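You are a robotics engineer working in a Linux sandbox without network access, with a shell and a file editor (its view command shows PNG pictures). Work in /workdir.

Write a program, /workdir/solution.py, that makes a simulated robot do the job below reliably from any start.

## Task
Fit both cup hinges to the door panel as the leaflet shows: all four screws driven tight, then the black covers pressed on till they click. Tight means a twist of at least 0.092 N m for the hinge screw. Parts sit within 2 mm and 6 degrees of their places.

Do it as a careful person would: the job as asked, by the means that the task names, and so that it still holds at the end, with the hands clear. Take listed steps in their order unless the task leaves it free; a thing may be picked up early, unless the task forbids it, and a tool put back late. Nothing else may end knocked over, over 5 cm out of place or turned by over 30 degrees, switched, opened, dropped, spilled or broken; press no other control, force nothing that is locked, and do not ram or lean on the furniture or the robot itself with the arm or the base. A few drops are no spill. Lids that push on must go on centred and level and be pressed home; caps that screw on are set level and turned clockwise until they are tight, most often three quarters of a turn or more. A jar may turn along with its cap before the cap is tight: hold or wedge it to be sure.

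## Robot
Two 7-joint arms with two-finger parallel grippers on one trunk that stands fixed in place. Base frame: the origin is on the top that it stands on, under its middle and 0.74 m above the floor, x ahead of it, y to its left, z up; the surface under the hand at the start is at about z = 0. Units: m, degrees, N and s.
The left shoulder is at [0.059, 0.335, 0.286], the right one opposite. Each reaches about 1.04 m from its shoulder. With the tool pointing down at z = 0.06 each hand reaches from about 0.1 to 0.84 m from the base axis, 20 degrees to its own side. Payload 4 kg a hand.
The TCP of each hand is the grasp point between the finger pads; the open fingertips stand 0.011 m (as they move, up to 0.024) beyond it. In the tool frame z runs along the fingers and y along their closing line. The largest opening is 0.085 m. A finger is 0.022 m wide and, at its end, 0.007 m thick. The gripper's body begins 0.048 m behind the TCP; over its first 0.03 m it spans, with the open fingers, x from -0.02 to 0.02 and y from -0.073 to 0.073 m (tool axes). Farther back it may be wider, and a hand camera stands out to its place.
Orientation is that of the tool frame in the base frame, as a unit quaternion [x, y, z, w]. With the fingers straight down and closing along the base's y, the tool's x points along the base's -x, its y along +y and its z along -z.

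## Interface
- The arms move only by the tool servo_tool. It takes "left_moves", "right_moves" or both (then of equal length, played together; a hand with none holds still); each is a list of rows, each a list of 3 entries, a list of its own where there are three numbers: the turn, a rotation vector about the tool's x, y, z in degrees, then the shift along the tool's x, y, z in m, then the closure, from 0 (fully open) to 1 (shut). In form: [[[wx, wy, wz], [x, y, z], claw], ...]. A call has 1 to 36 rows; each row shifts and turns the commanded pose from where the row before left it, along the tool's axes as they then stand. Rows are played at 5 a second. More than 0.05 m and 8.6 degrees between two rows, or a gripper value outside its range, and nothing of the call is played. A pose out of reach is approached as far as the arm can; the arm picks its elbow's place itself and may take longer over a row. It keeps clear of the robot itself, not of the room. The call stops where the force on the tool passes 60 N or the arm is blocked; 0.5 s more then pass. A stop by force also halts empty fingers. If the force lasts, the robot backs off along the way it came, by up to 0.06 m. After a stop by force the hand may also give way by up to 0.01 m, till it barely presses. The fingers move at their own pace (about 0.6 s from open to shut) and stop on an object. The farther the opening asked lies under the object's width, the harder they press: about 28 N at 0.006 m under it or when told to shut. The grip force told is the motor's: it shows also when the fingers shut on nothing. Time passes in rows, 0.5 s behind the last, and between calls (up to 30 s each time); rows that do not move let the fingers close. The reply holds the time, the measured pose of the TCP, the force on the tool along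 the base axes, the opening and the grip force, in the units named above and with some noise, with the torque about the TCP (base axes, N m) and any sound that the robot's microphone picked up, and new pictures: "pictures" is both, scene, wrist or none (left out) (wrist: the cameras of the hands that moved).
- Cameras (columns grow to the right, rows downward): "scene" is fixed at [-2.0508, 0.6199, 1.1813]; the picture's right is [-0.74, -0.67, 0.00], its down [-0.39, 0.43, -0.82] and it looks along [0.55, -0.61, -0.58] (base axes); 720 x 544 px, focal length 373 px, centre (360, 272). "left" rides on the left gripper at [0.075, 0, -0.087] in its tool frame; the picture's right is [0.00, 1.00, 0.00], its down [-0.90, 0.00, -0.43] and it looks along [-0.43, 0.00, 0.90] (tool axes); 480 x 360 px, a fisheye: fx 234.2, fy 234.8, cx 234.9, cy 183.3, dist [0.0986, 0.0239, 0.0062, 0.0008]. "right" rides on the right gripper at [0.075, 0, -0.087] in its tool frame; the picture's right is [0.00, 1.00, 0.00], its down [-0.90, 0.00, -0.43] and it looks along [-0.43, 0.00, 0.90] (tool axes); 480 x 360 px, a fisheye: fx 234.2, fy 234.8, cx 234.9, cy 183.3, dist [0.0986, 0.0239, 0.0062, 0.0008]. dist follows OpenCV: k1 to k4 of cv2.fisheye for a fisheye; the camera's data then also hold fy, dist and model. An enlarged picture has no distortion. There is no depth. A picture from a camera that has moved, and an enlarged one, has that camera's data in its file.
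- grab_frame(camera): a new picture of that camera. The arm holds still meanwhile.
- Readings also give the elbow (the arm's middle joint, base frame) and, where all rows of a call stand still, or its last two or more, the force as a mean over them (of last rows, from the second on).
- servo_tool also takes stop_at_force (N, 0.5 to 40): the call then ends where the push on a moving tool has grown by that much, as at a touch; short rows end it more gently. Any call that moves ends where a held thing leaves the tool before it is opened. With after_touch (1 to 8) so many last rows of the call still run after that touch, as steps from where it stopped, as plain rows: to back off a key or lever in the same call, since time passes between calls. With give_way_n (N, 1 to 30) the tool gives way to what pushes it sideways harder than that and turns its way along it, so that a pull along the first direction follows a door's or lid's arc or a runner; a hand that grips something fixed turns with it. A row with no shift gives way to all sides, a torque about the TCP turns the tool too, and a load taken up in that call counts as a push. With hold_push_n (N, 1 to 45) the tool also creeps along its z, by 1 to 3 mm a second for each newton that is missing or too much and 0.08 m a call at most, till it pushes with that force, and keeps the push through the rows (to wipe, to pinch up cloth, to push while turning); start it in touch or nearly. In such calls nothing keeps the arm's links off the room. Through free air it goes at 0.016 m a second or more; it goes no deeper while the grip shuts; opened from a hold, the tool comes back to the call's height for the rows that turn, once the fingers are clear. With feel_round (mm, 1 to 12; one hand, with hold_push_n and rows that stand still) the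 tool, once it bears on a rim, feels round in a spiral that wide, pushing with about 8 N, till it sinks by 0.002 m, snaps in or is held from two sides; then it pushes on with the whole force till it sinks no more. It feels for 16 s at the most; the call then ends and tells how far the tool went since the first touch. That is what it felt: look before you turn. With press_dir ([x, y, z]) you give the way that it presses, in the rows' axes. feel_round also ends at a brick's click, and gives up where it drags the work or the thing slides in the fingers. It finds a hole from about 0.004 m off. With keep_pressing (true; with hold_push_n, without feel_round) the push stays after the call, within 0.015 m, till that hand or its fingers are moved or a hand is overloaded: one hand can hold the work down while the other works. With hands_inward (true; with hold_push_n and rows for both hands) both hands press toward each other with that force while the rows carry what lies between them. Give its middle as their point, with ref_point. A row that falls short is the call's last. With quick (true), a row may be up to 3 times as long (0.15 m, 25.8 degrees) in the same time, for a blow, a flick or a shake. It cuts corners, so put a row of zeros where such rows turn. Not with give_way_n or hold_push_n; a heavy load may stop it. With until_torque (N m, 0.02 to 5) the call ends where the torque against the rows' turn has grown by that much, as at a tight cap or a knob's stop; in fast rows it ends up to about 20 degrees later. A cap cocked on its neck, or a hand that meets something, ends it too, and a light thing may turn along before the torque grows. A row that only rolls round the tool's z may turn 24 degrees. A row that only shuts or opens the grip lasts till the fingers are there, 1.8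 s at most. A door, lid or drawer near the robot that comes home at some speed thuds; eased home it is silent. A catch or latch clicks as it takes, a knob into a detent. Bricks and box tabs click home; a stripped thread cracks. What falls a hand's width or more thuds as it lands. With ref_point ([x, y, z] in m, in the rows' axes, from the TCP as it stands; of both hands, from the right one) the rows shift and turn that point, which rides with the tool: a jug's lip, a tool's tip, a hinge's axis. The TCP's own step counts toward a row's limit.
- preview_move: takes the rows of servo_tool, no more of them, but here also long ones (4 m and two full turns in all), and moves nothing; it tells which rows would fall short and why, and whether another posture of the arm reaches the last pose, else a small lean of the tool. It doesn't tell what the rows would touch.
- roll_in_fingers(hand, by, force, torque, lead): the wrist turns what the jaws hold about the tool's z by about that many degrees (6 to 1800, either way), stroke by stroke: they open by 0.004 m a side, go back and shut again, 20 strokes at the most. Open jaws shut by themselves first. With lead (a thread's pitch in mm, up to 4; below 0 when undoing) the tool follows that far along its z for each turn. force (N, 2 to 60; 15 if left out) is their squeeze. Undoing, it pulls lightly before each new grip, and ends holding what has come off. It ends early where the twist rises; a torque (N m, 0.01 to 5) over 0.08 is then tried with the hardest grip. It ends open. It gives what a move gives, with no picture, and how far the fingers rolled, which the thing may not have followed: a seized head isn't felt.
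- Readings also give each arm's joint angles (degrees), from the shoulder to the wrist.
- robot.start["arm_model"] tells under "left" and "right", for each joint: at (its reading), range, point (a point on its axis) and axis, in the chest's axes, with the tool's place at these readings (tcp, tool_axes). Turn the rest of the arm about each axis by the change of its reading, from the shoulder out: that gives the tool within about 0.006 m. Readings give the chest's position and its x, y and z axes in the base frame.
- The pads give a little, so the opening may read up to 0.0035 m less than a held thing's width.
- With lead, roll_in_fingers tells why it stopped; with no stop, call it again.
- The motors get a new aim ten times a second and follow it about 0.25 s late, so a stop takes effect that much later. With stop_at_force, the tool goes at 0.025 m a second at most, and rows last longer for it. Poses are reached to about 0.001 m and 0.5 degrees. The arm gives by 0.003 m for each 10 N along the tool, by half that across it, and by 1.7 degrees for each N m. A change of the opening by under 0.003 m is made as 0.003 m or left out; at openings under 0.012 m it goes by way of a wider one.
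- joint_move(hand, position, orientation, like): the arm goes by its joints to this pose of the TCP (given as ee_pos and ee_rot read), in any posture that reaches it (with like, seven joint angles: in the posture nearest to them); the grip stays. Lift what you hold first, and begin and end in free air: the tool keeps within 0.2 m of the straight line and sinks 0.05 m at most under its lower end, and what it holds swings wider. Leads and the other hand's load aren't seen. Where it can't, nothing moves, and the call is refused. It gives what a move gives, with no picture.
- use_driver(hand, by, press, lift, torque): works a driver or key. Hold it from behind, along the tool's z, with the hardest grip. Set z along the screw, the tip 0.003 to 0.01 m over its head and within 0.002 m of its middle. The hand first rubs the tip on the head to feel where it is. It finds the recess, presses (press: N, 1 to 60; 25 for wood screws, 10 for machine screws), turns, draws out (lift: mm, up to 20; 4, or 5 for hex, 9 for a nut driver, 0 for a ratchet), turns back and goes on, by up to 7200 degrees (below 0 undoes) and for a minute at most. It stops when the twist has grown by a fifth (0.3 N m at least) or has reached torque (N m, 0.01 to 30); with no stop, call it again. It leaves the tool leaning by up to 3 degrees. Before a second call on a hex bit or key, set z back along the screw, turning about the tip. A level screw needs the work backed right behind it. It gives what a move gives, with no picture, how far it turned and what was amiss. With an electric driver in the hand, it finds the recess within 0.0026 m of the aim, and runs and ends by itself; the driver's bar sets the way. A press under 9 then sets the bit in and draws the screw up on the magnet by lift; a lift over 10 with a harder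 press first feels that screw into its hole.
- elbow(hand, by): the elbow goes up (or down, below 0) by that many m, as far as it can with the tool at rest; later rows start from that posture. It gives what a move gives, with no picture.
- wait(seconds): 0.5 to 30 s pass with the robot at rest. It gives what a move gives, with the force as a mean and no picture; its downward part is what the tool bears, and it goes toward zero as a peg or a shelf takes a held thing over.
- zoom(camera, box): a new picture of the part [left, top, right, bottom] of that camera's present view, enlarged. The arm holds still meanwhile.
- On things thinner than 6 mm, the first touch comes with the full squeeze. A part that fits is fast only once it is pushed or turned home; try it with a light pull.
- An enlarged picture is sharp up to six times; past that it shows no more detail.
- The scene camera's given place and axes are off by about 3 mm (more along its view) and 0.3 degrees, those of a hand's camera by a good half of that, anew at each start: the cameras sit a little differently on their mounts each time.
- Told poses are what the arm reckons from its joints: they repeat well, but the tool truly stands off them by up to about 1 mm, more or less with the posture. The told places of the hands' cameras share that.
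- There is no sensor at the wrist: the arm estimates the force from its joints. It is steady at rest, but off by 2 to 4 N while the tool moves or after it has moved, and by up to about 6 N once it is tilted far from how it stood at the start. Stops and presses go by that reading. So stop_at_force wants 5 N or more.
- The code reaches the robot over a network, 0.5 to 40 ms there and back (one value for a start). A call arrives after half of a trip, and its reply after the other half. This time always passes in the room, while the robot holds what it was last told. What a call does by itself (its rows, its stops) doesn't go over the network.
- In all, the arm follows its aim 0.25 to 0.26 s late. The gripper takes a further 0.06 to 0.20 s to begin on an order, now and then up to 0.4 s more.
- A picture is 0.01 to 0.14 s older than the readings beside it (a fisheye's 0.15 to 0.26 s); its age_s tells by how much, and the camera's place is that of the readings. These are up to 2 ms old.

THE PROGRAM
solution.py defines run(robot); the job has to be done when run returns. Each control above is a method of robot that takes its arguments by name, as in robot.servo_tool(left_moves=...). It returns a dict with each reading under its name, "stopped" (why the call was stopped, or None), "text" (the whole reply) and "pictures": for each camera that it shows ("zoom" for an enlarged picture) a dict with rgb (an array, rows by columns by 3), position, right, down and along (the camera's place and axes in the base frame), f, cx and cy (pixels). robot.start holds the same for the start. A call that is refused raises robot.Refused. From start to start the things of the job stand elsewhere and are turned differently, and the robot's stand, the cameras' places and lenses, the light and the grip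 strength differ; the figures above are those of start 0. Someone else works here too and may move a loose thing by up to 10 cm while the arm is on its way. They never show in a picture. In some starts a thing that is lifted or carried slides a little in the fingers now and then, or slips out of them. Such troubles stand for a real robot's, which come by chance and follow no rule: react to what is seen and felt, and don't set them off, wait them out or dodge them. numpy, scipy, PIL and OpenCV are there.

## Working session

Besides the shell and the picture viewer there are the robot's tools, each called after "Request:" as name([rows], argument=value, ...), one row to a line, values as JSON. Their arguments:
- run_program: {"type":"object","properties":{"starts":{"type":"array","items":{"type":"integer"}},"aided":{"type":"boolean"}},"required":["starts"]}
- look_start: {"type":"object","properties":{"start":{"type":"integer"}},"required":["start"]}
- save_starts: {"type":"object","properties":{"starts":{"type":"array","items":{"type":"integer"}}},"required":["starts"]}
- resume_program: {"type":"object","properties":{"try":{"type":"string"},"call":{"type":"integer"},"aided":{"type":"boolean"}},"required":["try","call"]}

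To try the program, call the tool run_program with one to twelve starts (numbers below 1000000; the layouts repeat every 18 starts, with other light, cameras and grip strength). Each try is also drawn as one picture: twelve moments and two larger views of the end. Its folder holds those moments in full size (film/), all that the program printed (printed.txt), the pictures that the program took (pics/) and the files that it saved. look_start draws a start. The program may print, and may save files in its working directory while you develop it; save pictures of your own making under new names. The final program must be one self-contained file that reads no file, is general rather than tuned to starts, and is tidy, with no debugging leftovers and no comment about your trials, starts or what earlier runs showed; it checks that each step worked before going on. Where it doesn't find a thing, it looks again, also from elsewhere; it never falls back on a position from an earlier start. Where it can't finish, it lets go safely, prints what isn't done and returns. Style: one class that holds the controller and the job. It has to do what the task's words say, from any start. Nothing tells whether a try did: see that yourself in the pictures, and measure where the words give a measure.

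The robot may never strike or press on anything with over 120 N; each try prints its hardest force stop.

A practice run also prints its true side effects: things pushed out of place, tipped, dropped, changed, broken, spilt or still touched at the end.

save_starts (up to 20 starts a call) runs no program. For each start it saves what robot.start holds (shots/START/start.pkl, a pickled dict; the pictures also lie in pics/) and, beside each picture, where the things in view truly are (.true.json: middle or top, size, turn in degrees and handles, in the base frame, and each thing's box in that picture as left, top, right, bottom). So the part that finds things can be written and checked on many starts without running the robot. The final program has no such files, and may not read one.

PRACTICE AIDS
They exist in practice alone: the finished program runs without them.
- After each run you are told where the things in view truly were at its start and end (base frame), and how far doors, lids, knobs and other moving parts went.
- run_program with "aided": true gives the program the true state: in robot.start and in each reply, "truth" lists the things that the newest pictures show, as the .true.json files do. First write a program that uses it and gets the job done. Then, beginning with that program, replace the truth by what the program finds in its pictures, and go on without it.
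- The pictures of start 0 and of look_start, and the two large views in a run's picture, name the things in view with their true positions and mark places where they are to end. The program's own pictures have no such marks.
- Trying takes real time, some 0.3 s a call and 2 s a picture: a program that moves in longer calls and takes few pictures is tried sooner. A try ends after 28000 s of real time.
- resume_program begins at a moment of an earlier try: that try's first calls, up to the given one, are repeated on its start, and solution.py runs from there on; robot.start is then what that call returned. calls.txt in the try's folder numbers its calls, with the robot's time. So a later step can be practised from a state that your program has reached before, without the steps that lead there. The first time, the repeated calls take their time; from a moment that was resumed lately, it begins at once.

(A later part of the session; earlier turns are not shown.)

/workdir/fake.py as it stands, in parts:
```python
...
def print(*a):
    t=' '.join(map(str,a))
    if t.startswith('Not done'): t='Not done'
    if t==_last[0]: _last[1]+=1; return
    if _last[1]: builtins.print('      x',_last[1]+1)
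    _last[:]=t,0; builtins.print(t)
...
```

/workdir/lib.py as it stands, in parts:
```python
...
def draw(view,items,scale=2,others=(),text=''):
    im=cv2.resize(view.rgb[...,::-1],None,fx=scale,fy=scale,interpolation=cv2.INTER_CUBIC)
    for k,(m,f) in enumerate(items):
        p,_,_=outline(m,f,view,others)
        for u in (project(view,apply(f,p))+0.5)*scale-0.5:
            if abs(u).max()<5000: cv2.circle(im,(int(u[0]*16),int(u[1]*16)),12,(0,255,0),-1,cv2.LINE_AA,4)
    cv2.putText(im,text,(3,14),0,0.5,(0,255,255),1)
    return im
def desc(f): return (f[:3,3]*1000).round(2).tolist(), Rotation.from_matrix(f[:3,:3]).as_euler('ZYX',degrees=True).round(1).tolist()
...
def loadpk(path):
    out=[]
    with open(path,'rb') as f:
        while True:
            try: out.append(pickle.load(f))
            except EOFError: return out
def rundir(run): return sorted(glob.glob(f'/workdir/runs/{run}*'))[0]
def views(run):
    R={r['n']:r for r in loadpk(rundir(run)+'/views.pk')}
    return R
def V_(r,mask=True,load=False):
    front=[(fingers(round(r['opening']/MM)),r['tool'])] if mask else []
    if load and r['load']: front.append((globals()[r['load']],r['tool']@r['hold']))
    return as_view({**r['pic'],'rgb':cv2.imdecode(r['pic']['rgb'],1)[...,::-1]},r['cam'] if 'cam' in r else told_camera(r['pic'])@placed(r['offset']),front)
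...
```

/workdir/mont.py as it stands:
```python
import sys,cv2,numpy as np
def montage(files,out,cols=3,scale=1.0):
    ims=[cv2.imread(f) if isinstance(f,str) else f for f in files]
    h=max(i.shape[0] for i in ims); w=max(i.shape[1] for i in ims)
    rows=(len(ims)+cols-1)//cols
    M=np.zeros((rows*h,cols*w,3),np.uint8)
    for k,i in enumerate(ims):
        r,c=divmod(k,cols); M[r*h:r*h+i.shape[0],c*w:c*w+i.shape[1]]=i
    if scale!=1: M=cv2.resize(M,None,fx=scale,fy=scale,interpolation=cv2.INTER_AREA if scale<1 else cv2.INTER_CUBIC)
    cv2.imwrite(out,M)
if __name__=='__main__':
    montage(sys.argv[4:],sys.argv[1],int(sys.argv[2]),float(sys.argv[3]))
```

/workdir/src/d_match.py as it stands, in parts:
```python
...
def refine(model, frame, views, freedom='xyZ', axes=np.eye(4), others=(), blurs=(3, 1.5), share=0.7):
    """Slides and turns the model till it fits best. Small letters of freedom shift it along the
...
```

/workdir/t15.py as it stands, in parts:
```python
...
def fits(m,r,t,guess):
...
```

```bash
cd /workdir && sed -n 1,520p src/f_job.py
```

```text
# ---------------------------------------------------------------- the robot at its job

class HingeFitter:
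    """One hand works at a time while the other is parked. A step whose check fails is a setback;
    it is then begun again from a new look, with other choices."""

    def __init__(self, robot):
        self.robot, self.state, self.sounds = robot, robot.start, ''
        self.arms = {hand: arm_model(robot.start, hand) for hand in HANDS}
        for arm, other in zip(self.arms.values(), reversed(self.arms.values())):
            arm.fence = boxes_of([Item(model=UPPER_ARM, frame=placed(other.shoulder * [1, 1, 0]))])
        self.lens = {hand: as_view(robot.start['pictures'][hand], np.eye(4)) for hand in HANDS}
        self.mount = {hand: inverse(self.tool(hand)) @ told_camera(robot.start['pictures'][hand]) for hand in HANDS}
        self.claw = {hand: 0.0 for hand in HANDS}
        self.hand, self.awake, self.parked, self.load = HANDS[0], False, False, None
        self.things, self.missed_at, self.mirages, self.dead_ends = [], [], [], []
        self.stand = self.add(STAND, np.eye(4))
        self.wall = self.add(WALL, placed((0.565, 0, 0)))
        self.unseen = self.add(UNSEEN, placed((0, 1.2, 0)))
        self.panel = self.driver = self.block = None
        self.cups = [Item(name=f'the {side} hinge', seat=placed((x * MM, y * MM, CUP_FLOOR)), hinge=None, cover=None,
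                          presses=0) for side, (x, y) in zip(('right', 'left'), CUPS)]
        self.holes = [Item(name=f'the {side} screw of {cup.name}', cup=cup, y=y, screw=None,
                           tried=False, driven=False, tight=False)
                      for cup in self.cups for side, y in zip(('right', 'left'), HOLES_Y)]
        self.setbacks, self.dice = 0, np.random.default_rng(0)

    # ------------------------------------------------------------ readings and what is known

    def call(self, name, **arguments):
        try:
            reply = getattr(self.robot, name)(**arguments)
        except self.robot.Refused as refusal:
            raise Trouble(f'{name} was refused: {refusal}')
        if 'left_ee_pos' in reply:
            self.state = reply
        self.sounds += str(reply.get('heard') or '')
        return reply

    def reading(self, name, hand=None):
        return np.array(self.state[f'{hand or self.hand}_{name}'])

    def late(self):
        return self.state['time'] > TIME_LIMIT

    def tool(self, hand=None):
        frame = placed(self.reading('ee_pos', hand))
        frame[:3, :3] = Rotation.from_quat(self.reading('ee_rot', hand)).as_matrix()
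        return frame

    def joints(self, hand=None):
        return np.radians(self.reading('joint angles', hand))

    def add(self, model, frame, score=1.0, certain=True):
        """Notes a thing. Its seat is its frame on the panel once it is fitted there."""
        self.things.append(Item(model=model, frame=frame, score=score, certain=certain, seat=None,
                                examined=False, moves=0, misses=0))
        return self.things[-1]

    def miss(self, thing, point):
        """Forgets a thing, which is to be looked for round a point."""
        self.things.remove(thing)
        self.missed_at.append(point[:2])

    def loose(self, model):
        return [thing for thing in self.things if thing.model.name == model.name and thing.seat is None]

    @staticmethod
    def promise(part):
        return part.score * 0.4 ** part.misses

    def fitted(self):
        return [thing for thing in self.things if thing.seat is not None]

    def fix(self, thing, seat):
        thing.frame, thing.seat = self.panel.frame @ seat, seat

    def move_panel(self, frame):
        self.panel.frame = frame
        for thing in self.fitted():
            self.fix(thing, thing.seat)

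    def move_block(self, frame):
        self.block.frame, self.driver.frame = frame, frame @ DRIVER.rest

    @staticmethod
    def flange(cup, y=0.0):
        """The frame on the panel's face under a point of a hinge's flange."""
        return cup.seat @ placed((FLANGE_X * MM, y * MM, PANEL_TOP - CUP_FLOOR))

    def mouth(self, hole):
        return (self.panel.frame @ self.flange(hole.cup, hole.y))[:3, 3]

    def obstacles(self, *spared):
        """The boxes of all that stands about, but for faint sightings."""
        spared += (self.load.thing,) if self.load else ()
        return boxes_of(thing for thing in self.things if thing not in spared and thing.certain)

    def screens(self, *spared):
        """The boxes of what is tall enough to hide a part from a camera."""
        tall = (HINGE, PANEL, SCREW_BLOCK, DRIVER, BLOCK, RACK, LEAFLET, STAND)
        return boxes_of(thing for thing in self.things if thing.model in tall and thing not in spared)

    def spheres(self, hand):
        """The room that a hand takes as it is now."""
        spheres = hand_spheres(min(self.reading('opening', hand), 0.085))
        if self.load and hand == self.hand:
            return np.vstack([spheres, load_spheres(self.load.thing.model, self.load.hold)])
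        return spheres

    def pads(self):
        return [(fingers(round(self.reading('opening') / MM)), self.tool())]

    def in_hand(self):
        return [(self.load.thing.model, self.tool() @ self.load.hold)] if self.load else []

    # ------------------------------------------------------------ moving

    def rows(self, frames):
        steps = [inverse(first) @ second for first, second in zip([self.tool(), *frames], frames)]
        return [[Rotation.from_matrix(step[:3, :3]).as_rotvec(degrees=True).tolist(), step[:3, 3].tolist(),
                 self.claw[self.hand]] for step in steps]

    def play(self, frames, **options):
        """Takes the tool through frames and lets it come to rest. Tells whether a wanted touch
        ended the move."""
        rows, stopped = self.rows([*frames, frames[-1], frames[-1]]), None
        while rows and not stopped:
            stopped = self.call('servo_tool', **{f'{self.hand}_moves': rows[:36]}, **options)['stopped']
            rows = rows[36:]
        if stopped:
            self.call('wait', seconds=0.6)
        if self.load and self.reading('opening') < self.load.grasp.width - 4 * MM:
            thing, self.load = self.load.thing, None
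            self.miss(thing, self.tool()[:3, 3])
            raise Trouble(f'the {thing.model.name} slipped out of the fingers')
        if stopped and not self.load and 'left the tool' in stopped:
            return self.slide(frames[-1], 6 * MM, **options)  # it was only something that the fingertips pressed on
        if stopped and not options:
            raise Trouble(f'a move was stopped: {stopped}')
        return bool(stopped)

    def slide(self, frame, step=0.02, **options):
        return self.play(between(self.tool(), frame, step), **options)

    def rise(self, height, step=0.015):
        self.slide(shifted(self.tool(), UP * height), step)

    def feel(self, height, force=8, step=4 * MM):
        """Goes straight up or down until it touches or has come that far. Tells whether it touched."""
        return self.slide(shifted(self.tool(), UP * height), step, stop_at_force=force)

    def settle(self, frame, point, tolerance):
        """Goes to a frame and corrects until a point of the tool is where that frame puts it."""
        self.slide(frame, 0.012)
        for _ in range(10):
            error = apply(frame, point) - apply(self.tool(), point)
            if np.linalg.norm(error * [1, 1, 0.3]) < tolerance:
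                break
            self.slide(shifted(self.tool(), 0.6 * error))

    def grip(self, opening):
        claw = float(np.clip(1 - opening / 0.085, 0, 1))
        if claw != self.claw[self.hand]:
            self.claw[self.hand] = claw
            self.play([self.tool()])

    def would_fall_short(self, frames):
        rows = self.rows([*frames[5:-1:len(frames) // 36 + 1], frames[-1]])
        return f'{self.hand} hand would fall short' in self.call('preview_move', **{f'{self.hand}_moves': rows})

    def travel(self, goal):
        """Takes the hand to a frame by a way that is clear."""
        way = route(self.arms[self.hand], self.joints(), self.tool(), goal, self.spheres(self.hand), self.obstacles())
        if way and not self.would_fall_short(way.frames):
            self.parked = False
            for leg in (way.frames[5:6], way.frames[6:-5], [goal]):
                corners = [self.tool(), *leg]
                if not alike(corners[0], corners[-1], 3 * MM, 2):
                    self.play([frame for a, b in zip(corners, corners[1:]) for frame in between(a, b, 0.035, 8)])
        if not alike(self.tool(), goal, 8 * MM, 4):
            self.dead_ends.append(goal)
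            raise Trouble('the arm has no clear way to its goal')

    def raise_elbow(self):
        """Undoes the sideways drift of the elbow that long moves leave behind."""
        shoulder_bend, swivel = np.degrees(self.joints()[1:3])
        if 30 < abs(swivel) and (shoulder_bend > 0 or abs(swivel) < 60):
            self.call('elbow', hand=self.hand, by=0.2)

    def park(self):
        """Takes the hand up and aside, and leaves the arm in its plain posture."""
        if self.parked:
            return
        shoulder, bearing = self.arms[self.hand].shoulder * [1, 1, 0], 55 * SIDE[self.hand]
        frame = tool_frames([*shoulder + 0.36 * direction(bearing) + 0.35 * UP, bearing + 180, 0])
        try:
            self.travel(frame)
            self.raise_elbow()
        except Trouble:
            self.feel(0.36 - self.tool()[2, 3], 15, 0.03)
            outward = (self.tool()[:3, 3] - shoulder) * [1, 1, 0]
            self.slide(shifted(self.tool(), 0.3 * unit(outward) - outward), 0.03)
        for higher in (0, 0.01, 0.02, 0.03):
            if not alike(self.tool(), frame, 0.04, 5) or np.abs(self.joints()[[2, 4]]).max() > 0.6:
                with suppress(Trouble):
                    self.call('joint_move', hand=self.hand, position=(frame[:3, 3] + UP * higher).tolist(),
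                              orientation=Rotation.from_matrix(frame[:3, :3]).as_quat().tolist(),
                              like=[-bearing, 10, 0, 90, 0, 80, 0])
                    break
        self.parked = alike(self.tool(), frame, 0.04, 5)
        if not self.parked:
            raise Trouble('the arm could not be parked')

    def use(self, hand):
        if hand != self.hand:
            self.park()
            self.hand = hand

    def choose(self, options):
        """The cheapest option whose hand can go through all its stops. An option has a hand, a cost
        and stops (frame, spheres, boxes). After setbacks the costs are shaken, to try other ways."""
        best, ways, found = None, {}, 0
        for option in options:
            shake = self.dice.random() * min(self.setbacks, 4) * 0.3
            option.total = option.cost + (option.hand != self.hand) * 0.4 + shake
        for option in sorted(options, key=lambda option: option.total):
            if found >= 4 or len(ways) > 80 or best and option.total > best.total - 0.3:
                break
            joints, frame, key = self.joints(option.hand), self.tool(option.hand), option.hand.encode()
            for goal, spheres, boxes in option.stops:
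                key += goal.tobytes()
                if key not in ways:
                    ways[key] = route(self.arms[option.hand], joints, frame, goal, spheres, boxes)
                if ways[key] is None:
                    break
                option.total += ways[key].cost + 3 * sum(alike(goal, end, 0.015, 8) for end in self.dead_ends)
                joints, frame = ways[key].joints, goal
            else:
                found += 1
                best = option if best is None or option.total < best.total else best
        return best

    def plan(self, options):
        """Chooses among options; if none can be reached, again from a better posture."""
        if not self.load:
            self.raise_elbow()
        option = self.choose(options)
        if options and not option:
            self.raise_elbow() if self.load else self.park()
            option = self.choose(options)
        return option

    # ------------------------------------------------------------ seeing

    def camera(self):
        return self.tool() @ self.mount[self.hand]

    def overview(self):
        """The upper part of the hand camera's picture, where the fingers are not in the way."""
        picture = self.call('grab_frame', camera=self.hand)['pictures'][self.hand]
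        return as_view({**picture, 'rgb': picture['rgb'][:205]}, self.camera(), self.in_hand())

    def closeup(self, point, size, in_front=None):
        """An enlarged picture that reaches by size to all sides of a point."""
        local, lens = apply(inverse(self.camera()), point), self.lens[self.hand]
        pixels = lens_pixels(lens, (local[:2] + circle(2 * size, corners=4)) / local[2])
        corners = np.clip([pixels.min(0), pixels.max(0)], 0, lens.rgb.shape[1::-1])
        picture = self.call('zoom', camera=self.hand, box=[int(value) for value in corners.flat])['pictures']['zoom']
        return as_view(picture, self.camera(), self.pads() + self.in_hand() if in_front is None else in_front)

    def calibrate(self):
        """Finds how far the camera sits off its told place, from where it shows the open pads."""
        for _ in range(4):
            tool, model = self.tool(), fingers(round(self.reading('opening') / MM, 1))
            views = [self.closeup(apply(tool, (0.011, side * 0.0455, -0.007)), 0.02, ()) for side in (-1, 1)]
            shifts = (grid((8, 8, 8), 1) * [1, 0.7, 1.4] * MM) @ tool[:3, :3].T
            frame, score = best_guess(model, shifted(tool, shifts), views, 'xyz', (5, 2, 1), axes=tool)
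            if score > 0.2:
                self.mount[self.hand] = inverse(frame) @ self.camera()
                return
            self.slide(turned(tool, 20 * SIDE[self.hand]))  # for another light and background

    def look_at(self, point, distances, slant, yaws, leans=(0, 12, -12, 25, -25, 40)):
        """Brings a camera to one of the distances from a point, which it then sees at a slant
        from the fingers' direction. Of the leans of its sight line, small ones are preferred."""
        ray, options, boxes = np.array([-np.sin(np.radians(slant)), 0, np.cos(np.radians(slant))]), [], self.obstacles()
        sights, screens = list(product(distances, yaws, leans)), self.screens()
        for hand in (self.hand,) if self.load else HANDS:
            eye, spheres = self.mount[hand][:3, 3], self.spheres(hand)
            frames = np.array([tool_frames([*point, yaw, slant + lean]) @ placed(-eye - distance * ray)
                               for distance, yaw, lean in sights])
            costs = strain(self.arms[hand], frames[:, None], spheres + [0, 0, 0, 0.015], boxes)
            options += [Item(hand=hand, stops=[(frame, spheres, boxes)],
                             cost=cost + (lean / 20) ** 2 + 3 * (distance / distances[0] - 1)
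                             + 3 * screened(point + UP * 5 * MM, apply(frame, eye), screens, 2 * MM))
                        for frame, cost, (distance, _, lean) in zip(frames, costs, sights) if cost < np.inf]
        option = self.plan(options)
        if option is None:
            raise Trouble('no camera can be brought over the place')
        self.use(option.hand)
        self.travel(option.stops[0][0])

    def look_over(self, point):
        self.look_at(np.array([*point[:2], 0]), (0.41, 0.46, 0.58), 8, range(0, 360, 90))
        if not self.load:
            self.grip(0.085)
        return self.overview()

    def find(self, model, spots, level, step, sure):
        """Looks down on one spot after another until a large thing shows. Gives its frame and the views."""
        views = []
        for spot in spots:
            views.append(self.look_over(spot))
            centre = np.array([*spot[:2], 0])
            guesses = scan(model, [placed(centre, yaw) for yaw in range(-60, 61, 4)], views[-1],
                           placed(centre + UP * level), 0.25, step, 4)
            frame, score = best_fit(refine(model, guess, views[-1:], blurs=(2, 1)) for guess in guesses)
            if score > sure:
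                return frame, views
        raise Trouble(f'the {model.name} was not found')

    def find_panel(self, spots):
        frame, views = self.find(PANEL, spots, PANEL_TOP, 3 * MM, 0.38 if self.panel or self.setbacks else 0.48)
        self.panel = self.panel or self.add(PANEL, frame)
        self.move_panel(frame)
        return views

    def find_furnishings(self, views):
        """Finds what stands round the panel, and frees the room that was unseen until then."""
        centre = self.panel.frame[:3, 3]
        leaflets = [placed(centre + (0.17, 0, 0), yaw, 36.2) for yaw in (-4, 0, 4)]
        fits = {LEAFLET: sweep(LEAFLET, leaflets, views, (0.1, 0.15, 0)),
                RACK: sweep(RACK, [placed(centre + (0.03, -0.43, 0))], views, (0.12, 0.12, 0)),
                SCREW_BLOCK: sweep(SCREW_BLOCK, [placed(centre - (0.19, 0, 0))], views, (0.07, 0.12, 0)),
                DRIVER: orange_handle(placed(centre + (0.05, 0.22, 0)) @ DRIVER.rest, views, 0.15)}
        if min(score for _, score in fits.values()) < 0.11:
            raise Trouble('not all that stands round the panel was found')
        things = {model: self.add(model, frame) for model, (frame, _) in fits.items()}
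        self.driver = things[DRIVER]
        self.block = self.add(BLOCK, footing(DRIVER, self.driver.frame))
        both = joined([(BLOCK, np.eye(4)), (DRIVER, DRIVER.rest)], UP * 0.1, 1)
        guesses = shifted(self.block.frame, grid((0.02, 0.02, 0), 2 * MM))
        self.move_block(best_guess(both, guesses, views, 'xy', (2, 1), share=0)[0])
        self.add(HAND_TOOLS, self.block.frame)
        self.wall.frame = placed((things[LEAFLET].frame[0, 3] + 0.19, 0, 0))
        self.unseen.frame = placed((0, things[RACK].frame[1, 3] - 0.1, 0))

    def tiles(self, point):
        """Enlarged pictures that cover the table round a point, with their middles."""
        centres = [np.array([*point[:2] + shift, 0]) for shift in (*rectangle(0.16, 0.16), np.zeros(2))]
        return [(self.closeup(centre, 0.105), centre) for centre in centres]

    def supports(self, model, point, eye, doubt=0.0):
        """Where a part may rest, on a cover, the panel or the table, that is seen at a point."""
        def foot(height):
            return eye + (point - eye) * (eye[2] - height - model.level) / (eye[2] - point[2]) - UP * model.level

        feet = []
        for thing in self.loose(COVER) * (model is SCREW) + [self.panel]:
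            corner = thing.model.boxes[0][1]
            spot = foot(thing.frame[2, 3] + corner[2])
            outside = (np.abs(apply(inverse(thing.frame), spot)) - corner)[:2].max()
            feet += [spot] * bool(outside <= doubt)
            if outside <= -doubt:
                return feet
        return feet + [foot(0)]

    def on_rim(self, point, margin):
        """Whether a point is at an edge of the panel or at one of its cups."""
        local = apply(inverse(self.panel.frame), point)[:2]
        return (abs((np.abs(local) - PANEL.boxes[0][1][:2]).max()) < margin
                or min(np.linalg.norm(local - cup.seat[:2, 3]) for cup in self.cups) < 0.026 + margin)

    def in_bore(self, point):
        """Whether a point is over one of the panel's cups or holes."""
        bores = [((self.panel.frame @ cup.seat)[:3, 3], 0.02) for cup in self.cups]
        bores += [(self.mouth(hole), 4.5 * MM) for hole in self.holes]
        return any(np.linalg.norm((point - centre)[:2]) < radius for centre, radius in bores)

    def twins(self, model, frame):
        """The known loose parts of a kind that are where the frame puts one."""
        return [thing for thing in self.loose(model) if same_place(model, frame, thing.model, thing.frame)]

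    def is_fitted(self, model, frame):
        """Whether a sighting is of a part that is fitted already."""
        return any(thing.model.name == model.name and same_place(model, frame, thing.model, thing.frame)
                   for thing in self.fitted())

    def note(self, model, frame, score, doubtful, eye, screens, margin):
        """Keeps a sighting of a loose part, unless something known stands there."""
        point = footing(model, frame)[:3, 3] + UP * model.level
        if (screened(point, eye, boxes_of(screens), margin) or self.is_fitted(model, frame)
                or not -0.07 < point[0] < self.wall.frame[0, 3]):
            return
        refuted = sum(kind is model and same_place(model, frame, kind, place) for kind, place in self.mirages)
        score *= 0.6 ** (doubtful + refuted)
        certain, twins = score > 0.14 and not (doubtful and model is SCREW), self.twins(model, frame)
        if not twins:
            self.add(model, frame, score, certain)
        elif score > twins[0].score:
            vars(twins[0]).update(model=model, frame=frame, score=score, certain=certain)

    def find_parts(self, tiles, hinges):
        """Notes the hinges, of the given models, and the covers and screws that the tiles show."""
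        screens = [thing for thing in self.things if thing is not self.panel
                   and not any(thing in self.loose(model) for model in (HINGE, COVER, SCREW))]
        for models in (hinges, [COVER]):
            wanted = 2 - sum(thing.model is models[0] for thing in self.fitted())
            for model, (view, centre) in product(models * (wanted > 0), tiles):
                eye = view.frame[:3, 3]
                for guess in sightings(model, centre, 0, view, 0.1, MM, 5):
                    point = footing(model, guess)[:3, 3]
                    guess = shifted(guess, self.supports(model, point + UP * model.level, eye)[0] - point)
                    frame, score = all_round(model, *refine(model, guess, [view], blurs=(2, 1), share=1), view)
                    if score > 0.14:
                        self.note(model, frame, score if score > 0.24 else score / 2,
                                  self.on_rim(footing(model, frame)[:3, 3], 0.01), eye, screens, -2 * MM)
            for thing in sorted(self.loose(models[0]), key=self.promise, reverse=True)[wanted:]:
                self.things.remove(thing)
            screens += self.loose(HINGE)
        for view, centre in tiles:
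            eye = view.frame[:3, 3]
            for point, strength in specks(view, centre + UP * SCREW.level, 0.12):
                foot = self.supports(SCREW, point, eye)[0]
                doubtful = self.on_rim(foot, 0.01) or screened(point, eye, boxes_of(self.loose(COVER)), 4 * MM)
                if not self.in_bore(foot):
                    self.note(SCREW, placed(foot) @ SCREW.rest, strength, doubtful, eye, screens, 2 * MM)

    def survey_spots(self):
        y, shake = self.panel.frame[1, 3], self.dice.uniform(-0.02, 0.02, 2) * min(self.setbacks, 2)
        return [shake + spot for spot in ((0.42, y + 0.11), (0.12, y + 0.11), (0.12, y - 0.21), (0.42, y - 0.21))]

    def survey(self):
        views, tiles = self.find_panel([(0.36, y) for y in (0.15, 0.5, -0.2, 0.7, -0.5)]), []
        x, y = self.panel.frame[:2, 3]
        views.append(self.look_over((min(x + 0.05, 0.42), y + 0.24)))
        for spot in self.survey_spots():
            views.append(self.look_over(spot))
            tiles += self.tiles(spot)
        views.append(self.look_over((min(x + 0.03, 0.42), y - 0.4)))
        self.move_panel(refine(PANEL, self.panel.frame, views, blurs=(2, 1), share=0)[0])
        self.find_furnishings(views)
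        self.find_parts(tiles, [HINGE])

    def search(self, spots):
        """Looks for loose parts round the spots, from well over whatever may stand there."""
        if self.tool()[2, 3] < 0.15:
            self.feel(0.05)
        tiles = []
        for spot in spots:
            self.look_over(spot)
            tiles += self.tiles(spot)
        self.find_parts(tiles, HINGES)

    def match_screw(self, middle, view):
        """The frame and agreement of a loose screw. It lies on something, leans in a free hole,
        or has come to stand on one of its ends."""
        feet = self.supports(SCREW, middle, view.frame[:3, 3], 0.01)
        fits = [match(SCREW, placed(foot) @ SCREW.rest, view, 0.017) for foot in feet]
        upright = [match(model, placed(foot) @ model.rest, view, 0.017) for foot in feet for model in UPRIGHT_SCREWS]
        fits += [(frame, 0.85 * score) for frame, score in upright if score > 0.24 and not self.in_bore(frame[:3, 3])]
        fits += [leaning_screw(model, self.mouth(hole), view) for hole in self.holes for model in LEANING_SCREWS
                 if hole.cup.hinge and not hole.screw and np.linalg.norm(self.mouth(hole) - middle) < 0.02]
        return best_fit((frame, score * (glitter(view, frame) > 0.04)) for frame, score in fits)

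    def locate(self, thing):
        """Takes a close look at a loose part. Tells whether it shows. If not, it is forgotten,
        unless the last close look showed it: then it may just be hidden from here."""
        model, middle = thing.model, apply(thing.frame, thing.model.middle)
        view = self.closeup(middle, model.size)
        model, frame = likeliest_side(model, COVERS, thing.frame, view) if model in COVERS else (model, thing.frame)
        frame, score = self.match_screw(middle, view) if model is SCREW else match_askew(model, frame, view)
        if score > model.sure and not self.is_fitted(model, frame):
            for twin in set(self.twins(model, frame)) - {thing}:
                self.things.remove(twin)
            vars(thing).update(model=model, frame=frame, score=1.0, certain=True, examined=True)
            return True
        if thing.examined:
            thing.misses, thing.examined = thing.misses + 1, False
            self.dead_ends.append(self.tool())
            return False
        self.mirages.append((thing.model, thing.frame))
        if thing.certain:
            self.miss(thing, middle)
        else:
            self.things.remove(thing)
        return False

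    def locate_driver(self):
        """Takes a close look at the driver's top from over it. Tells whether it is there."""
        view = self.closeup(apply(self.driver.frame, UP * 0.19), DRIVER.size)
        frame, score = match(DRIVER, self.driver.frame, view, 0.02)
        there = score > DRIVER.sure and orange_handle(frame, [view], 0)[1] > 0.15
        if not there:
            frame, _ = orange_handle(self.driver.frame, [self.look_over(self.driver.frame[:3, 3])], 0.13)
        self.move_block(footing(DRIVER, frame))
        return there

    def locate_panel(self, seat):
        """Corrects the panel's place from a close look at one of its seats."""
        point, parts = seat[:3, 3], [(PANEL, np.eye(4))] + [(thing.model, thing.seat) for thing in self.fitted()]
        wide, near = [self.closeup(apply(self.panel.frame, point), size) for size in (0.09, 0.035)]
        around, shifts = joined(parts, point, 0.12), grid((0.012, 0.012, 0), 1.5 * MM) - UP * self.panel.frame[2, 3]
        frame, _ = best_guess(around, shifted(self.panel.frame, shifts), [wide], 'xyZ', share=0)
        raised, _ = refine(around, frame, [wide], 'xyzZ', blurs=(2, 1, 1), share=0)
        frame = shifted(frame, (raised - frame)[:3, 3] * 0.4 * (abs(raised[2, 3]) < 3 * MM))  # depth shows poorly
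        frame, score = refine(joined(parts, point, 0.036), frame, [near], 'xyZ', share=0.4)
        if score < 0.25:
            self.find_panel([self.panel.frame[:2, 3] + shift for shift in ((0, 0), (0, 0.1), (0, -0.1))])
            raise Trouble('the panel is not where it was seen')
        self.move_panel(frame)

    def locate_load(self):
        """Finds how the held thing sits in the fingers. Tells whether it is still held well."""
        load, model, tool = self.load, self.load.thing.model, self.tool()
        views = [self.closeup(apply(tool @ load.hold, point), size, self.pads()) for point, size in model.details]
        axes, spot = placed(yaw=tool_pose(tool)[3]), load.grasp.spot
```

```bash
cd /workdir && sed -n 520,1010p src/f_job.py
```

```text
        axes, spot = placed(yaw=tool_pose(tool)[3]), load.grasp.spot

        def swung(hold, angle):
            return tool @ placed(spot, pitch=angle) @ shifted(hold, -spot)

        sinkings = np.outer(np.linspace(-0.4, 1, 71) * model.play, UP)
        slides = (grid((model.swing * 0.22 * MM, 0, 0), 1.5 * MM)[:, None] - sinkings).reshape(-1, 3)
        guesses = np.vstack([shifted(swung(load.taken, angle), apply(axes, slides))
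                             for angle in range(-model.swing, model.swing + 1, 7)])
        options = dict(views=views, freedom=model.freedom, blurs=(5, 3, 1.5), axes=axes, share=0)
        frame, score = best_fit([best_guess(model, guesses, **options), refine(model, tool @ load.hold, **options)])
        frame, score = best_fit([(frame, score)] + [refine(model, swung(inverse(tool) @ frame, angle), **options)
                                                    for angle in (-4, -2, 2, 4) if 'Y' in model.freedom])
        if score < model.sure:
            return False
        load.hold = inverse(tool) @ frame
        now, at_first = inverse(load.hold) @ placed(spot), inverse(load.taken) @ placed(spot)
        return alike(now, at_first, 0.6 * model.play + MM, max(model.swing, 8))

    def locate_screw(self, hole):
        """Tells whether a screw shows in a hole, and notes how deep it is in."""
        seat = self.flange(hole.cup, hole.y)
        mouth, depths = self.panel.frame @ seat, np.arange(-1.5, 11 if hole.driven else 1.5, 0.5) * MM
        view = self.closeup(apply(mouth, UP * 8 * MM), 0.018)
        frame, score = best_guess(SCREW, shifted(mouth @ STANDING, -np.outer(depths, UP)), [view], 'xy',
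                                  others=[(thing.model, thing.frame) for thing in (self.panel, hole.cup.hinge)])
        _, bare = best_guess(BARE_HOLE, shifted(mouth, grid((1.5 * MM, 1.5 * MM, 0), 0.5 * MM)), [view], 'xy')
        found = inverse(mouth) @ frame
        if score > max(0.12, 0.65 * bare) and np.linalg.norm(found[:2, 3]) < 2.5 * MM:
            hole.screw = hole.screw or self.add(SCREW, frame)
            self.fix(hole.screw, seat @ found)
        elif hole.screw:
            self.miss(hole.screw, frame[:3, 3])
            hole.screw = None
        return hole.screw is not None

    # ------------------------------------------------------------ taking and setting down

    def arrivals(self, hand, grasp_, hold, goals, boxes):
        """The options to bring a part, so held, to goals. A goal has the part's frame, a cost,
        and the shifts from there along which the tool comes in."""
        ways = np.array([[shifted(goal.frame @ inverse(hold), shift) for shift in goal.way] for goal in goals])
        spheres = np.vstack([hand_spheres(grasp_.width), hand_spheres(min(grasp_.width + 7 * MM, 0.085))])
        costs = strain(self.arms[hand], ways, spheres, boxes)
        return [(goal, way[0], cost + goal.cost) for goal, way, cost in zip(goals, ways, costs) if cost < np.inf]

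    def transfers(self, thing, frame, goals, final):
        """The options to take a thing from a frame and bring it to one of the goals."""
        model, boxes, options = thing.model, self.obstacles(thing), []
        all_boxes, screens = boxes + boxes_of([Item(model=model, frame=frame)]), self.screens(thing, self.stand)
        marks = apply(frame, [model.middle] + [np.zeros(3)] * (model is SCREW)) + UP * 2 * MM
        on_flange = model is COVER and any(difference(frame, self.panel.frame @ self.flange(cup))[0] < 0.01
                                           for cup in self.cups)
        for grasp_, hand in product(model.grasps, HANDS):
            if final and not grasp_.final:
                continue
            tool, spread, shut = frame @ inverse(grasp_.hold), hand_spheres(grasp_.opening), hand_spheres(grasp_.width)
            between_pads = [] if thing.misses >= 3 or on_flange else [shut * [1, 0, 1, 1]]
            swept = np.vstack([spread, shut, *between_pads])
            way = np.array([shifted(tool, UP * model.hover * part) for part in (1, 0.5, 0)])
            cost = grasp_.cost + strain(self.arms[hand], way[None], swept, boxes)[0]
            if cost < np.inf:
                blind = any(screened(point, (way[0] @ self.mount[hand])[:3, 3], screens, 3 * MM) for point in marks)
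                laden = np.vstack([shut, load_spheres(model, grasp_.hold)])
                for goal, entry, more in self.arrivals(hand, grasp_, grasp_.hold, goals(grasp_.hold), boxes):
                    options.append(Item(hand=hand, thing=thing, grasp=grasp_, goal=goal, blind=blind,
                                        cost=cost + 4 * blind + more,
                                        stops=[(way[0], spread, all_boxes), (entry, laden, boxes)]))
        return options

    def rests(self, model, cost=0):
        """Goals that set a part down on a free place of the panel."""
        frames, boxes = [], self.obstacles(self.panel, self.stand)
        for x, y in product((-0.055, -0.01), (-0.09, 0, 0.09)):
            point = apply(self.panel.frame, (x, y, PANEL_TOP))
            if gaps(np.array([[*point, 0.04]]), boxes, 0)[0] > 0:
                frames += [placed(point, yaw) @ model.rest for yaw in range(0, 360, 30)]
        return [Item(model=model, frame=frame, cost=cost, way=[UP * model.hover, UP * 2 * MM]) for frame in frames]

    def pick(self, model):
        """The loose part to take next; looks for one if none is known. A screw, a faint sighting
        and a part that couldn't be taken are looked at closely first."""
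        for looks in range(12):
            if self.missed_at:
                self.search([self.missed_at.pop()])
            if max(map(self.promise, self.loose(model)), default=0) < (0.14 if looks % 4 == 3 else 0.03):
                self.search(self.survey_spots())
            if not self.loose(model) or self.late():
                break
            thing = max(self.loose(model), key=self.promise)
            if thing.examined or thing.certain and not (model is SCREW or thing.misses):
                return thing
            thing.score *= 0.8
            self.look_at(apply(thing.frame, model.middle), (0.16, 0.19, 0.24), 17, range(0, 360, 30))
            if self.locate(thing):
                return thing
        raise Trouble(f'no loose {model.name} was found')

    def relay(self, thing, goals=None):
        """The option to move a thing onto the panel, so that it lies well for the goals, if any.
        A fallen cover is given a quarter turn on the way, if that can be done."""
        def effort(option):
            first, second = [tool_pose(frame)[3] for frame, _, _ in option.stops]
            return option.cost + (wrap(second - first) / 120) ** 2

        righted = getattr(thing.model, 'righted', [])
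        rests = self.rests(thing.model, 8 * bool(righted)) + [rest for side in righted for rest in self.rests(side)]
        for rest in rests if goals and not righted else ():
            rest.cost = min(map(effort, self.transfers(thing, rest.frame, goals, True)), default=np.inf)
        rests = [rest for rest in rests if rest.cost < np.inf]
        return self.plan(self.transfers(thing, thing.frame, lambda hold: rests, False)) if rests else None

    def make_room(self, thing):
        """The option to move a loose part that hems a thing in."""
        near = [other for model in (HINGE, COVER) for other in self.loose(model)
                if other is not thing and difference(other.frame, thing.frame)[0] < 0.1]
        return near and self.relay(min(near, key=lambda other: difference(other.frame, thing.frame)[0]))

    def shove(self, screw):
        """Makes a screw lie better: one that stands on end is pushed over with a pad, any other is
        pinched as it lies and dragged into the open. Tells whether a way for that was found."""
        upright, middle, boxes = on_end(screw.frame), apply(screw.frame, SCREW.middle), self.obstacles(screw)
        height = bottom(SCREW, screw.frame) + pad_end(0.009) + (11 if upright else 1.2) * MM
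        spheres, options = np.vstack([hand_spheres(0.028), hand_spheres(0.009) * [1, 0, 1, 1]]), []
        for hand, yaw, aside, side in product(HANDS, range(0, 360, 10), (0, 3, -3, 6, -6, 8.5, -8.5), (-1, 1)):
            frame = tool_frames([*middle[:2], height, yaw, 0]) @ placed((aside * MM, 0, 0))
            stroke = side * 0.025 * frame[:3, int(upright)]
            way = shifted(frame, [UP * 0.03, 0 * UP, stroke / 2, stroke])
            free = gaps(np.array([[*middle + stroke, 0]]), boxes, 0)[0]
            cost = (strain(self.arms[hand], way[None], spheres, boxes)[0] + (aside / 6) ** 2
                    + 4 * max(1 - free / 0.03, 0) + 2 * self.on_rim(middle + stroke, 0.015))
            options += [Item(hand=hand, cost=cost, way=way, stops=[(way[0], spheres, boxes)])] * bool(cost < np.inf)
        option = self.plan(options)
        if option:
            screw.moves, screw.misses, screw.examined = screw.moves + 1, screw.misses + 1, False
            self.use(option.hand)
            self.grip(0.028)
            self.travel(option.way[0])
            self.dead_ends.append(option.way[0])
            self.settle(shifted(option.way[1], UP * 0.022), np.zeros(3), 0.5 * MM)
            if not self.feel(-0.022, step=3 * MM):
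                self.grip(0.028 if upright else 0)
                self.slide(option.way[3], 3 * MM, stop_at_force=10)
                screw.frame = shifted(screw.frame, (self.tool() - option.way[1])[:3, 3] * [1, 1, 0])
                self.grip(0.028)
            self.rise(0.03)
        return option is not None

    def fetch(self, model, goals):
        """Takes up a part so that it can be brought to one of the goals. Where it lies badly for
        that, it is first set down on the panel in a better way."""
        for _ in range(7):
            if self.load:
                return
            thing = self.driver if model is DRIVER else self.pick(model)
            option = direct = self.plan(self.transfers(thing, thing.frame, goals, True))
            if model is not DRIVER and not (direct and direct.total < 5 + 2 * thing.moves):
                option = self.relay(thing, goals) or direct
            if model is not DRIVER and (not option or thing.misses % 3 == 2):
                option = self.make_room(thing) or option
            awkward = not option or option.total > 9 + 2 * thing.moves or thing.misses % 4 == 3
            if model is SCREW and (awkward or on_end(thing.frame)) and self.shove(thing):
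                continue
            if not option:
                thing.misses, thing.examined = thing.misses + 1, False
                break
            if self.take(option) and option is not direct:
                option.thing.moves += 1
                self.set_down([option.goal])
        if not self.load:
            raise Trouble(f'no way to take the {model.name} was found')

    def take(self, option):
        """Takes up a thing, unless a close look shows that it lies otherwise than was thought."""
        thing, grasp_, model, planned = option.thing, option.grasp, option.thing.model, option.thing.frame
        self.use(option.hand)
        roomy = gaps(carried(self.tool(), hand_spheres(grasp_.opening)), self.obstacles(), 0.01).min() > 0.01
        self.grip(grasp_.opening if roomy else min(grasp_.opening, self.reading('opening')))
        self.travel(option.stops[0][0])
        self.grip(grasp_.opening)
        there = self.locate_driver() if model is DRIVER else option.blind and thing.examined or self.locate(thing)
        if not there or not alike(planned, thing.frame, 0.01, 12):
            return False
        target = thing.frame @ inverse(grasp_.hold)
        self.settle(shifted(target, UP * model.hover * (0.4 if model is SCREW else 0.9)), grasp_.spot, MM)
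        self.feel(target[2, 3] + 2 * MM - self.tool()[2, 3], step=3 * MM)
        if self.tool()[2, 3] < target[2, 3] + 4 * MM:
            lower = min(thing.misses, 2) * 0.7 * MM
            self.settle(shifted(target, -UP * lower), grasp_.spot, (0.35 if model is SCREW else 0.8) * MM)
            hold = shifted(grasp_.hold, (apply(inverse(self.tool()) @ target, grasp_.spot) - grasp_.spot) * [1, 0, 1])
            self.grip(0)
            if abs(self.reading('opening') - grasp_.width) < 2.5 * MM:
                self.load, thing.misses = Item(thing=thing, grasp=grasp_, taken=hold, hold=hold, misses=0), 0
                self.rise(model.hover, 0.008)
                return True
            self.grip(grasp_.opening)
        thing.misses, thing.examined = thing.misses + 1, not option.blind
        self.dead_ends.append(option.stops[0][0])
        self.rise(target[2, 3] + model.hover - self.tool()[2, 3])
        raise Trouble(f'the fingers did not get hold of the {model.name}')

    def bring(self, goals):
        """Carries the load to where the way in to the best of the goals begins. Gives that goal."""
        load, boxes, spheres = self.load, self.obstacles(), self.spheres(self.hand)
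        option = self.plan([Item(hand=self.hand, goal=goal, cost=cost, stops=[(entry, spheres, boxes)])
                            for goal, entry, cost in self.arrivals(self.hand, load.grasp, load.hold, goals, boxes)])
        if option is None:
            self.dead_ends.append(self.tool())
            load.misses += 2
            raise Trouble(f'no way to bring the {load.thing.model.name} was found')
        self.travel(option.stops[0][0])
        return option.goal

    def present(self, model, goals):
        """Fetches a part, brings it to one of the goals and makes sure how it is held. Gives the goal."""
        if self.load and not (self.load.thing.model.name == model.name and self.load.grasp.final):
            self.put_aside()
        self.fetch(model, goals)
        goal, planned = self.bring(goals(self.load.hold)), self.load.hold
        if not self.locate_load():
            self.put_aside()
            raise Trouble(f'the {model.name} did not sit well in the fingers')
        return goal if difference(planned, self.load.hold)[1] < 6 else self.bring(goals(self.load.hold))

    def height_over(self, frame, point=np.zeros(3)):
        return (apply(self.tool() @ self.load.hold, point) - apply(frame, point))[2]

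    def hover(self, frame, height, point=np.zeros(3), tolerance=0.5 * MM):
        """Brings the load over a frame and down to a height, with its given point precisely in place.
        After setbacks it aims a little aside. Tells whether it got there without a touch."""
        aside = self.dice.uniform(-1, 1, 3) * [1, 1, 0] * min(self.setbacks, 4) * 0.25 * MM
        target = shifted(frame @ inverse(self.load.hold), aside + UP * height)
        self.slide(shifted(target, UP * max(self.height_over(frame, point) - height, 0)), 0.012)
        if self.feel(height - self.height_over(frame, point)):
            return False
        self.settle(target, apply(self.load.hold, point), tolerance)
        return True

    def insert(self, frame, height, slack, tolerance, point=np.zeros(3), force=6):
        """Lowers the load from a height into its frame. If it stops short by more than the slack,
        it is lifted clear again."""
        if self.hover(frame, height, point, tolerance):
            self.feel(-height - 4 * MM, force, min(height / 6, 2 * MM))
        if self.height_over(frame, point) > slack:
            self.load.misses += 1
            self.rise(height + 0.01, 4 * MM)
            raise Trouble(f'the {self.load.thing.model.name} did not go in')

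    def snapped(self):
        """Whether something was heard to snap on, and not to pop off again."""
        return self.sounds.rfind('snap') > self.sounds.rfind('pop')

    def press(self, force):
        """Pushes down until something snaps on or the push has a force, and then takes the push off."""
        for _ in range(16):
            if not self.snapped() and self.reading('force')[2] < force:
                self.rise(-1.5 * MM)
        self.rise(max(self.reading('force')[2] - 3, 0) * 0.33 * MM)

    def release(self, spare, height):
        """Opens the fingers by so much and lifts them off. Gives the thing."""
        load, self.load = self.load, None
        load.thing.frame = self.tool() @ load.hold
        self.grip(load.grasp.width + spare)
        self.rise(height, 6 * MM)
        return load.thing

    def set_down(self, goals):
        goal, model = self.bring(goals), self.load.thing.model
        if self.hover(goal.frame, 4 * MM, tolerance=MM):
            self.feel(-(4.5 if model is SCREW else 8) * MM, 6, MM)
        vars(self.release(0.012, model.hover)).update(model=goal.model, frame=goal.frame, examined=False)

    def put_aside(self):
        """Sets the load down on the panel or where it came from; the driver goes into its block."""
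        thing = self.load.thing
        if thing is self.driver:
            self.return_driver()
        else:
            origin = Item(model=thing.model, frame=thing.frame, cost=2, way=[UP * thing.model.hover, UP * 2 * MM])
            self.set_down(self.rests(thing.model) + [origin])

    # ------------------------------------------------------------ the steps of the job

    def fit_hinge(self, cup):
        def goals(hold):
            frame = self.panel.frame @ cup.seat
            aside = (frame @ inverse(hold))[:3, 1] * (0.06 if abs(hold[1, 1]) > 0.7 else 0.045)
            return [Item(frame=frame, cost=0, way=[side * aside + UP * 0.06, UP * 0.06, UP * 0.03, UP * 0])
                    for side in (-1, 1)]

        self.present(HINGE, goals)
        self.locate_panel(cup.seat @ placed(UP * (PANEL_TOP - CUP_FLOOR)))
        seat = self.panel.frame @ cup.seat
        self.insert(seat, PANEL_TOP - CUP_FLOOR + 3 * MM, 4 * MM, 0.55 * MM, force=8)
        hinge = self.release(0.02, HINGE.hover)
        view = self.closeup(apply(seat, UP * HINGE.level), HINGE.size)
        frame, score = best_fit(refine(HINGE, turned(seat, yaw) @ LEAN, [view], blurs=(5, 3, 1.5),
                                       others=[(PANEL, self.panel.frame)]) for yaw in (-6, 0, 6))
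        hinge.model, hinge.frame = HINGE, frame
        if score < HINGE.sure or not alike(frame, seat @ LEAN, 3 * MM, 1.5 + 0.2 * self.setbacks):
            raise Trouble('the hinge does not sit true in its cup')
        cup.hinge, cup.seat = hinge, turned(cup.seat, wrap(heading(frame[:3, 0]) - heading(seat[:3, 0])))
        self.fix(hinge, cup.seat @ LEAN)

    def stand_screw(self, hole):
        seat = self.flange(hole.cup, hole.y)

        def goals(hold):
            frames = [(turned(self.panel.frame @ seat @ STANDING, yaw), yaw) for yaw in range(-150, 181, 30)]
            return [Item(frame=frame, cost=(yaw / 120) ** 2, yaw=yaw,
                         way=[side * frame[:3, 1] * 0.03 + UP * 0.025, UP * 0.025, UP * 0])
                    for frame, yaw in frames for side in (-1, 1)]

        if hole.tried and not self.load:
            self.look_at(self.mouth(hole) + UP * 8 * MM, (0.18, 0.22), 12, range(0, 360, 30), (-30, 30))
            self.locate_panel(seat)
            if self.locate_screw(hole):
                return
            hole.tried = self.locate(self.add(SCREW, placed(self.mouth(hole)) @ SCREW.rest, certain=False))
        goal = self.present(SCREW, goals)
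        entry, hole.tried = self.tool(), True
        self.locate_panel(seat)
        aim = placed(SCREW_AIMS[self.load.misses % len(SCREW_AIMS)])
        frame = turned(self.panel.frame @ seat @ STANDING, goal.yaw) @ aim
        self.insert(frame, 4.7 * MM, 1.7 * MM, 0.25 * MM, SCREW_TIP, 5)
        hole.screw = self.release(7 * MM, 0.025)
        self.slide(entry, 0.012)
        self.fix(hole.screw, seat @ STANDING)
        self.locate_panel(seat)
        if not self.locate_screw(hole):
            raise Trouble('the screw did not stay in its hole')

    def drive_screw(self, hole):
        seat = self.flange(hole.cup, hole.y)

        def goals(hold):
            frames = [turned(self.panel.frame @ hole.screw.seat, yaw) for yaw in range(0, 360, 30)]
            return [Item(frame=frame, cost=0.5 * (1 + (frame @ inverse(hold))[0, 0]),
                         way=[UP * 0.035 - (frame @ inverse(hold))[:3, 0] * 0.018, UP * 0.012, -UP * 0.012])
                    for frame in frames]

        yaw = heading(self.present(DRIVER, goals).frame[:3, 0])
        self.dead_ends.append(self.tool())  # another try is to come from another side
        self.locate_panel(seat)
        if not self.locate_screw(hole):
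            raise Trouble('the screw is no longer in its hole')
        head = apply(hole.screw.frame, UP * 2.1 * MM)
        if not self.hover(placed(head, yaw), 7 * MM):
            self.rise(0.01)
            raise Trouble('the driver touched something on its way down')
        self.sounds, hole.driven = '', True
        self.call('use_driver', hand=self.hand, by=7200, press=12, lift=5, torque=0.13)
        deepest, clicked = self.tool(), 'click' in self.sounds
        self.withdraw()
        self.locate_load()
        if not clicked or (deepest @ self.load.hold)[2, 3] > (self.panel.frame @ seat @ DRIVEN)[2, 3] + 2 * MM:
            raise Trouble('the screw was not driven home')
        hole.tight = True
        self.fix(hole.screw, seat @ DRIVEN)
        self.fix(hole.cup.hinge, hole.cup.seat)

    def withdraw(self):
        """Eases the bit out of the screw, so that it doesn't lift the panel."""
        for _ in range(5):
            self.rise(2 * MM, MM)
        self.rise(0.03, 0.005)

    def return_driver(self):
        home = self.block.frame @ DRIVER.rest
        aside = -(home @ inverse(self.load.hold))[:3, 0] * 0.025
        self.bring([Item(frame=home, cost=0, way=[aside + UP * 0.1, UP * 0.08, UP * 0])])
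        self.locate_load()
        view = self.closeup(apply(self.block.frame, UP * BLOCK.level), BLOCK.size)
        frame, score = match(BLOCK, self.block.frame, view, 0.02)
        if score < BLOCK.sure:
            spots = [self.block.frame[:2, 3] + shift for shift in ((0, 0), (-0.08, 0), (0, -0.08))]
            self.block.frame = self.find(BLOCK, spots, BLOCK.level, 2 * MM, 0.3)[0]
            raise Trouble('the tool block is not where it was seen')
        self.block.frame = frame
        self.insert(frame @ DRIVER.rest, 0.07, 6 * MM, 0.6 * MM, force=10)
        self.release(0.03, 0.06)
        self.move_block(frame)

    def fit_cover(self, cup):
        seat = self.flange(cup)

        def goals(hold):
            frame = self.panel.frame @ seat
            back = -frame[:3, 0] * 0.012
            return [Item(frame=turned(frame, yaw), yaw=yaw, cost=0.5 * (1 + (turned(frame, yaw) @ inverse(hold))[0, 0]),
                         way=[back + UP * 0.075, back + UP * 0.02, UP * 0.011, UP * 0]) for yaw in (0, 180)]

        for sighting in self.loose(SCREW):
            self.things.remove(sighting)
        goal = self.present(COVER, goals)
        self.locate_panel(seat)
        frame = turned(self.panel.frame @ seat @ placed(COVER_AIMS[cup.presses % len(COVER_AIMS)]), goal.yaw)
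        self.slide(shifted(frame @ inverse(self.load.hold), goal.way[1]), 0.012)
        self.insert(frame, 4 * MM, 3.5 * MM, 0.3 * MM)
        self.hover(frame, self.height_over(frame), tolerance=0.3 * MM)
        cup.presses, self.sounds = cup.presses + 1, ''
        self.press(25)
        cover = self.release(0.019, 0.025)
        cover.frame = shifted(frame, UP * 1.5 * MM)
        if not self.snapped():
            self.press_from_above()
        self.feel(0.06, 15, 6 * MM)
        if not self.snapped():
            raise Trouble('the cover did not click')
        cup.cover = cover
        self.fix(cover, seat)

    def press_from_above(self):
        """Presses on a cover with the fingertips; between the pads it slides under a hard push."""
        self.grip(0.046)
        self.feel(-0.02, 6, 2 * MM)
        self.press(32)

    def wake(self):
        """Lifts both hands clear, parks them, and calibrates their cameras."""
        for self.hand in HANDS:
            x, _, z = self.tool()[:3, 3]
            self.rise(max(0.33 - z, 0), 0.03)
            self.slide(shifted(self.tool(), (min(0.45 - x, 0), 0, 0)), 0.03)
        for self.hand in HANDS[::-1]:
            self.parked = False
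            self.park()
            self.calibrate()
        self.awake = True

    def steps_left(self):
        """What remains to do, in its order, as (description, method, arguments)."""
        steps = [] if self.awake else [('get the arms ready', self.wake, ())]
        steps += [] if self.driver else [('find the panel and the parts', self.survey, ())]
        steps += [(f'fit {cup.name}', self.fit_hinge, (cup,)) for cup in self.cups if not cup.hinge]
        standing = [(f'set {hole.name}', self.stand_screw, (hole,)) for hole in self.holes if not hole.screw]
        driving = [(f'tighten {hole.name}', self.drive_screw, (hole,)) for hole in self.holes if not hole.tight]
        if self.load and self.load.thing is self.driver and (standing or not driving):
            steps.append(('put the driver back', self.return_driver, ()))
        return steps + standing + driving + [(f'press the cover on {cup.name}', self.fit_cover, (cup,))
                                             for cup in self.cups if not cup.cover]

    def let_go(self):
        """Sets the load down right where it is, by touch, and lifts the hand clear."""
        self.feel(-self.tool()[2, 3])
        self.miss(self.release(0.015, 0.08), self.tool()[:3, 3])

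    def start_afresh(self, for_good=False):
        """Frees the hand and takes the arm back to its plain posture. The driver, which can't stand
        by itself, is only let go of outside its block at the very end."""
        if self.load:
            self.attempt('put the load aside', self.put_aside)
        if self.load and (for_good or self.load.thing is not self.driver):
            self.let_go()
        if not self.load:
            self.park()

    def attempt(self, description, step, arguments=()):
        """Tells whether a step worked. A picture that can't be worked out fails it, too."""
        try:
            step(*arguments)
        except (Trouble, ValueError, cv2.error) as trouble:
            print(f'Trying to {description}: {trouble}.')
            return False
        return True

    def run(self):
        for _ in range(120):
            if not self.steps_left() or self.setbacks > 15 or self.late():
                break
            if self.attempt(*self.steps_left()[0]):
                self.setbacks, self.dead_ends = 0, []
            else:
                self.setbacks += 1
                if self.setbacks % 4 == 0 or self.load and self.load.misses >= 3:
                    self.attempt('start afresh', self.start_afresh)
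        self.attempt('clear the hands', self.start_afresh, (True,))
        for description, _, _ in self.steps_left():
            print(f'Not done: {description}.')


def run(robot):
    HingeFitter(robot).run()
```

```bash
cd /workdir && cat > t47.py <<'EOF'
from lib import *
R=views('047'); F=loadpk(rundir('047')+'/fits.pk')
ims=[]
for n in (11,15,16,17):
    r=R[n]; v=V_(r)
    f=[f for f in F if f['n']==n and f['model']=='COVER3'][0]
    fr,s=refine(COVER3,f['frame'],[v],'xyzXYZ',blurs=(5,3,1.5))
    print(n,desc(f['frame']),f.get('score'),desc(fr),round(s,2),[ (t['centre'],t.get('turn')) for t in r['truth'] if 'cover' in t['name']] if r.get('truth') else None)
    ims.append(draw(v,[(COVER3,f['frame'])],1.6,text=str(n)))
cv2.imwrite('pics/m1.png',np.vstack([np.hstack(ims[:2]),np.hstack(ims[2:])]))
EOF
python t47.py
```

```text
11 ([324.15, -16.77, 28.0], [172.8, 0.0, -180.0]) 0.450187122078134 ([324.07, -17.15, 27.53], [173.4, -5.9, 178.7]) 0.57 [([0.422, -0.021, 0.023], None), ([0.323, -0.017, 0.023], None)]
15 ([432.25, 143.79, 29.46], [-179.3, 0.0, -180.0]) 0.43308303697126155 ([427.04, 145.18, 33.86], [-179.3, 2.6, 180.0]) 0.44 [([0.422, -0.021, 0.023], None), ([0.42, 0.147, 0.029], None)]
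16 ([419.05, 149.7, 29.46], [-179.5, 0.0, -180.0]) 0.45456872732286263 ([419.48, 147.04, 31.58], [-179.4, -8.2, 169.4]) 0.47 [([0.422, -0.021, 0.023], None), ([0.42, 0.147, 0.029], None)]
17 ([425.62, 145.45, 29.46], [-179.2, 0.0, -180.0]) 0.35810221275721027 ([424.3, 145.33, 30.38], [-175.8, 9.0, 177.5]) 0.43 [([0.422, -0.021, 0.023], None), ([0.42, 0.147, 0.029], None)]
```

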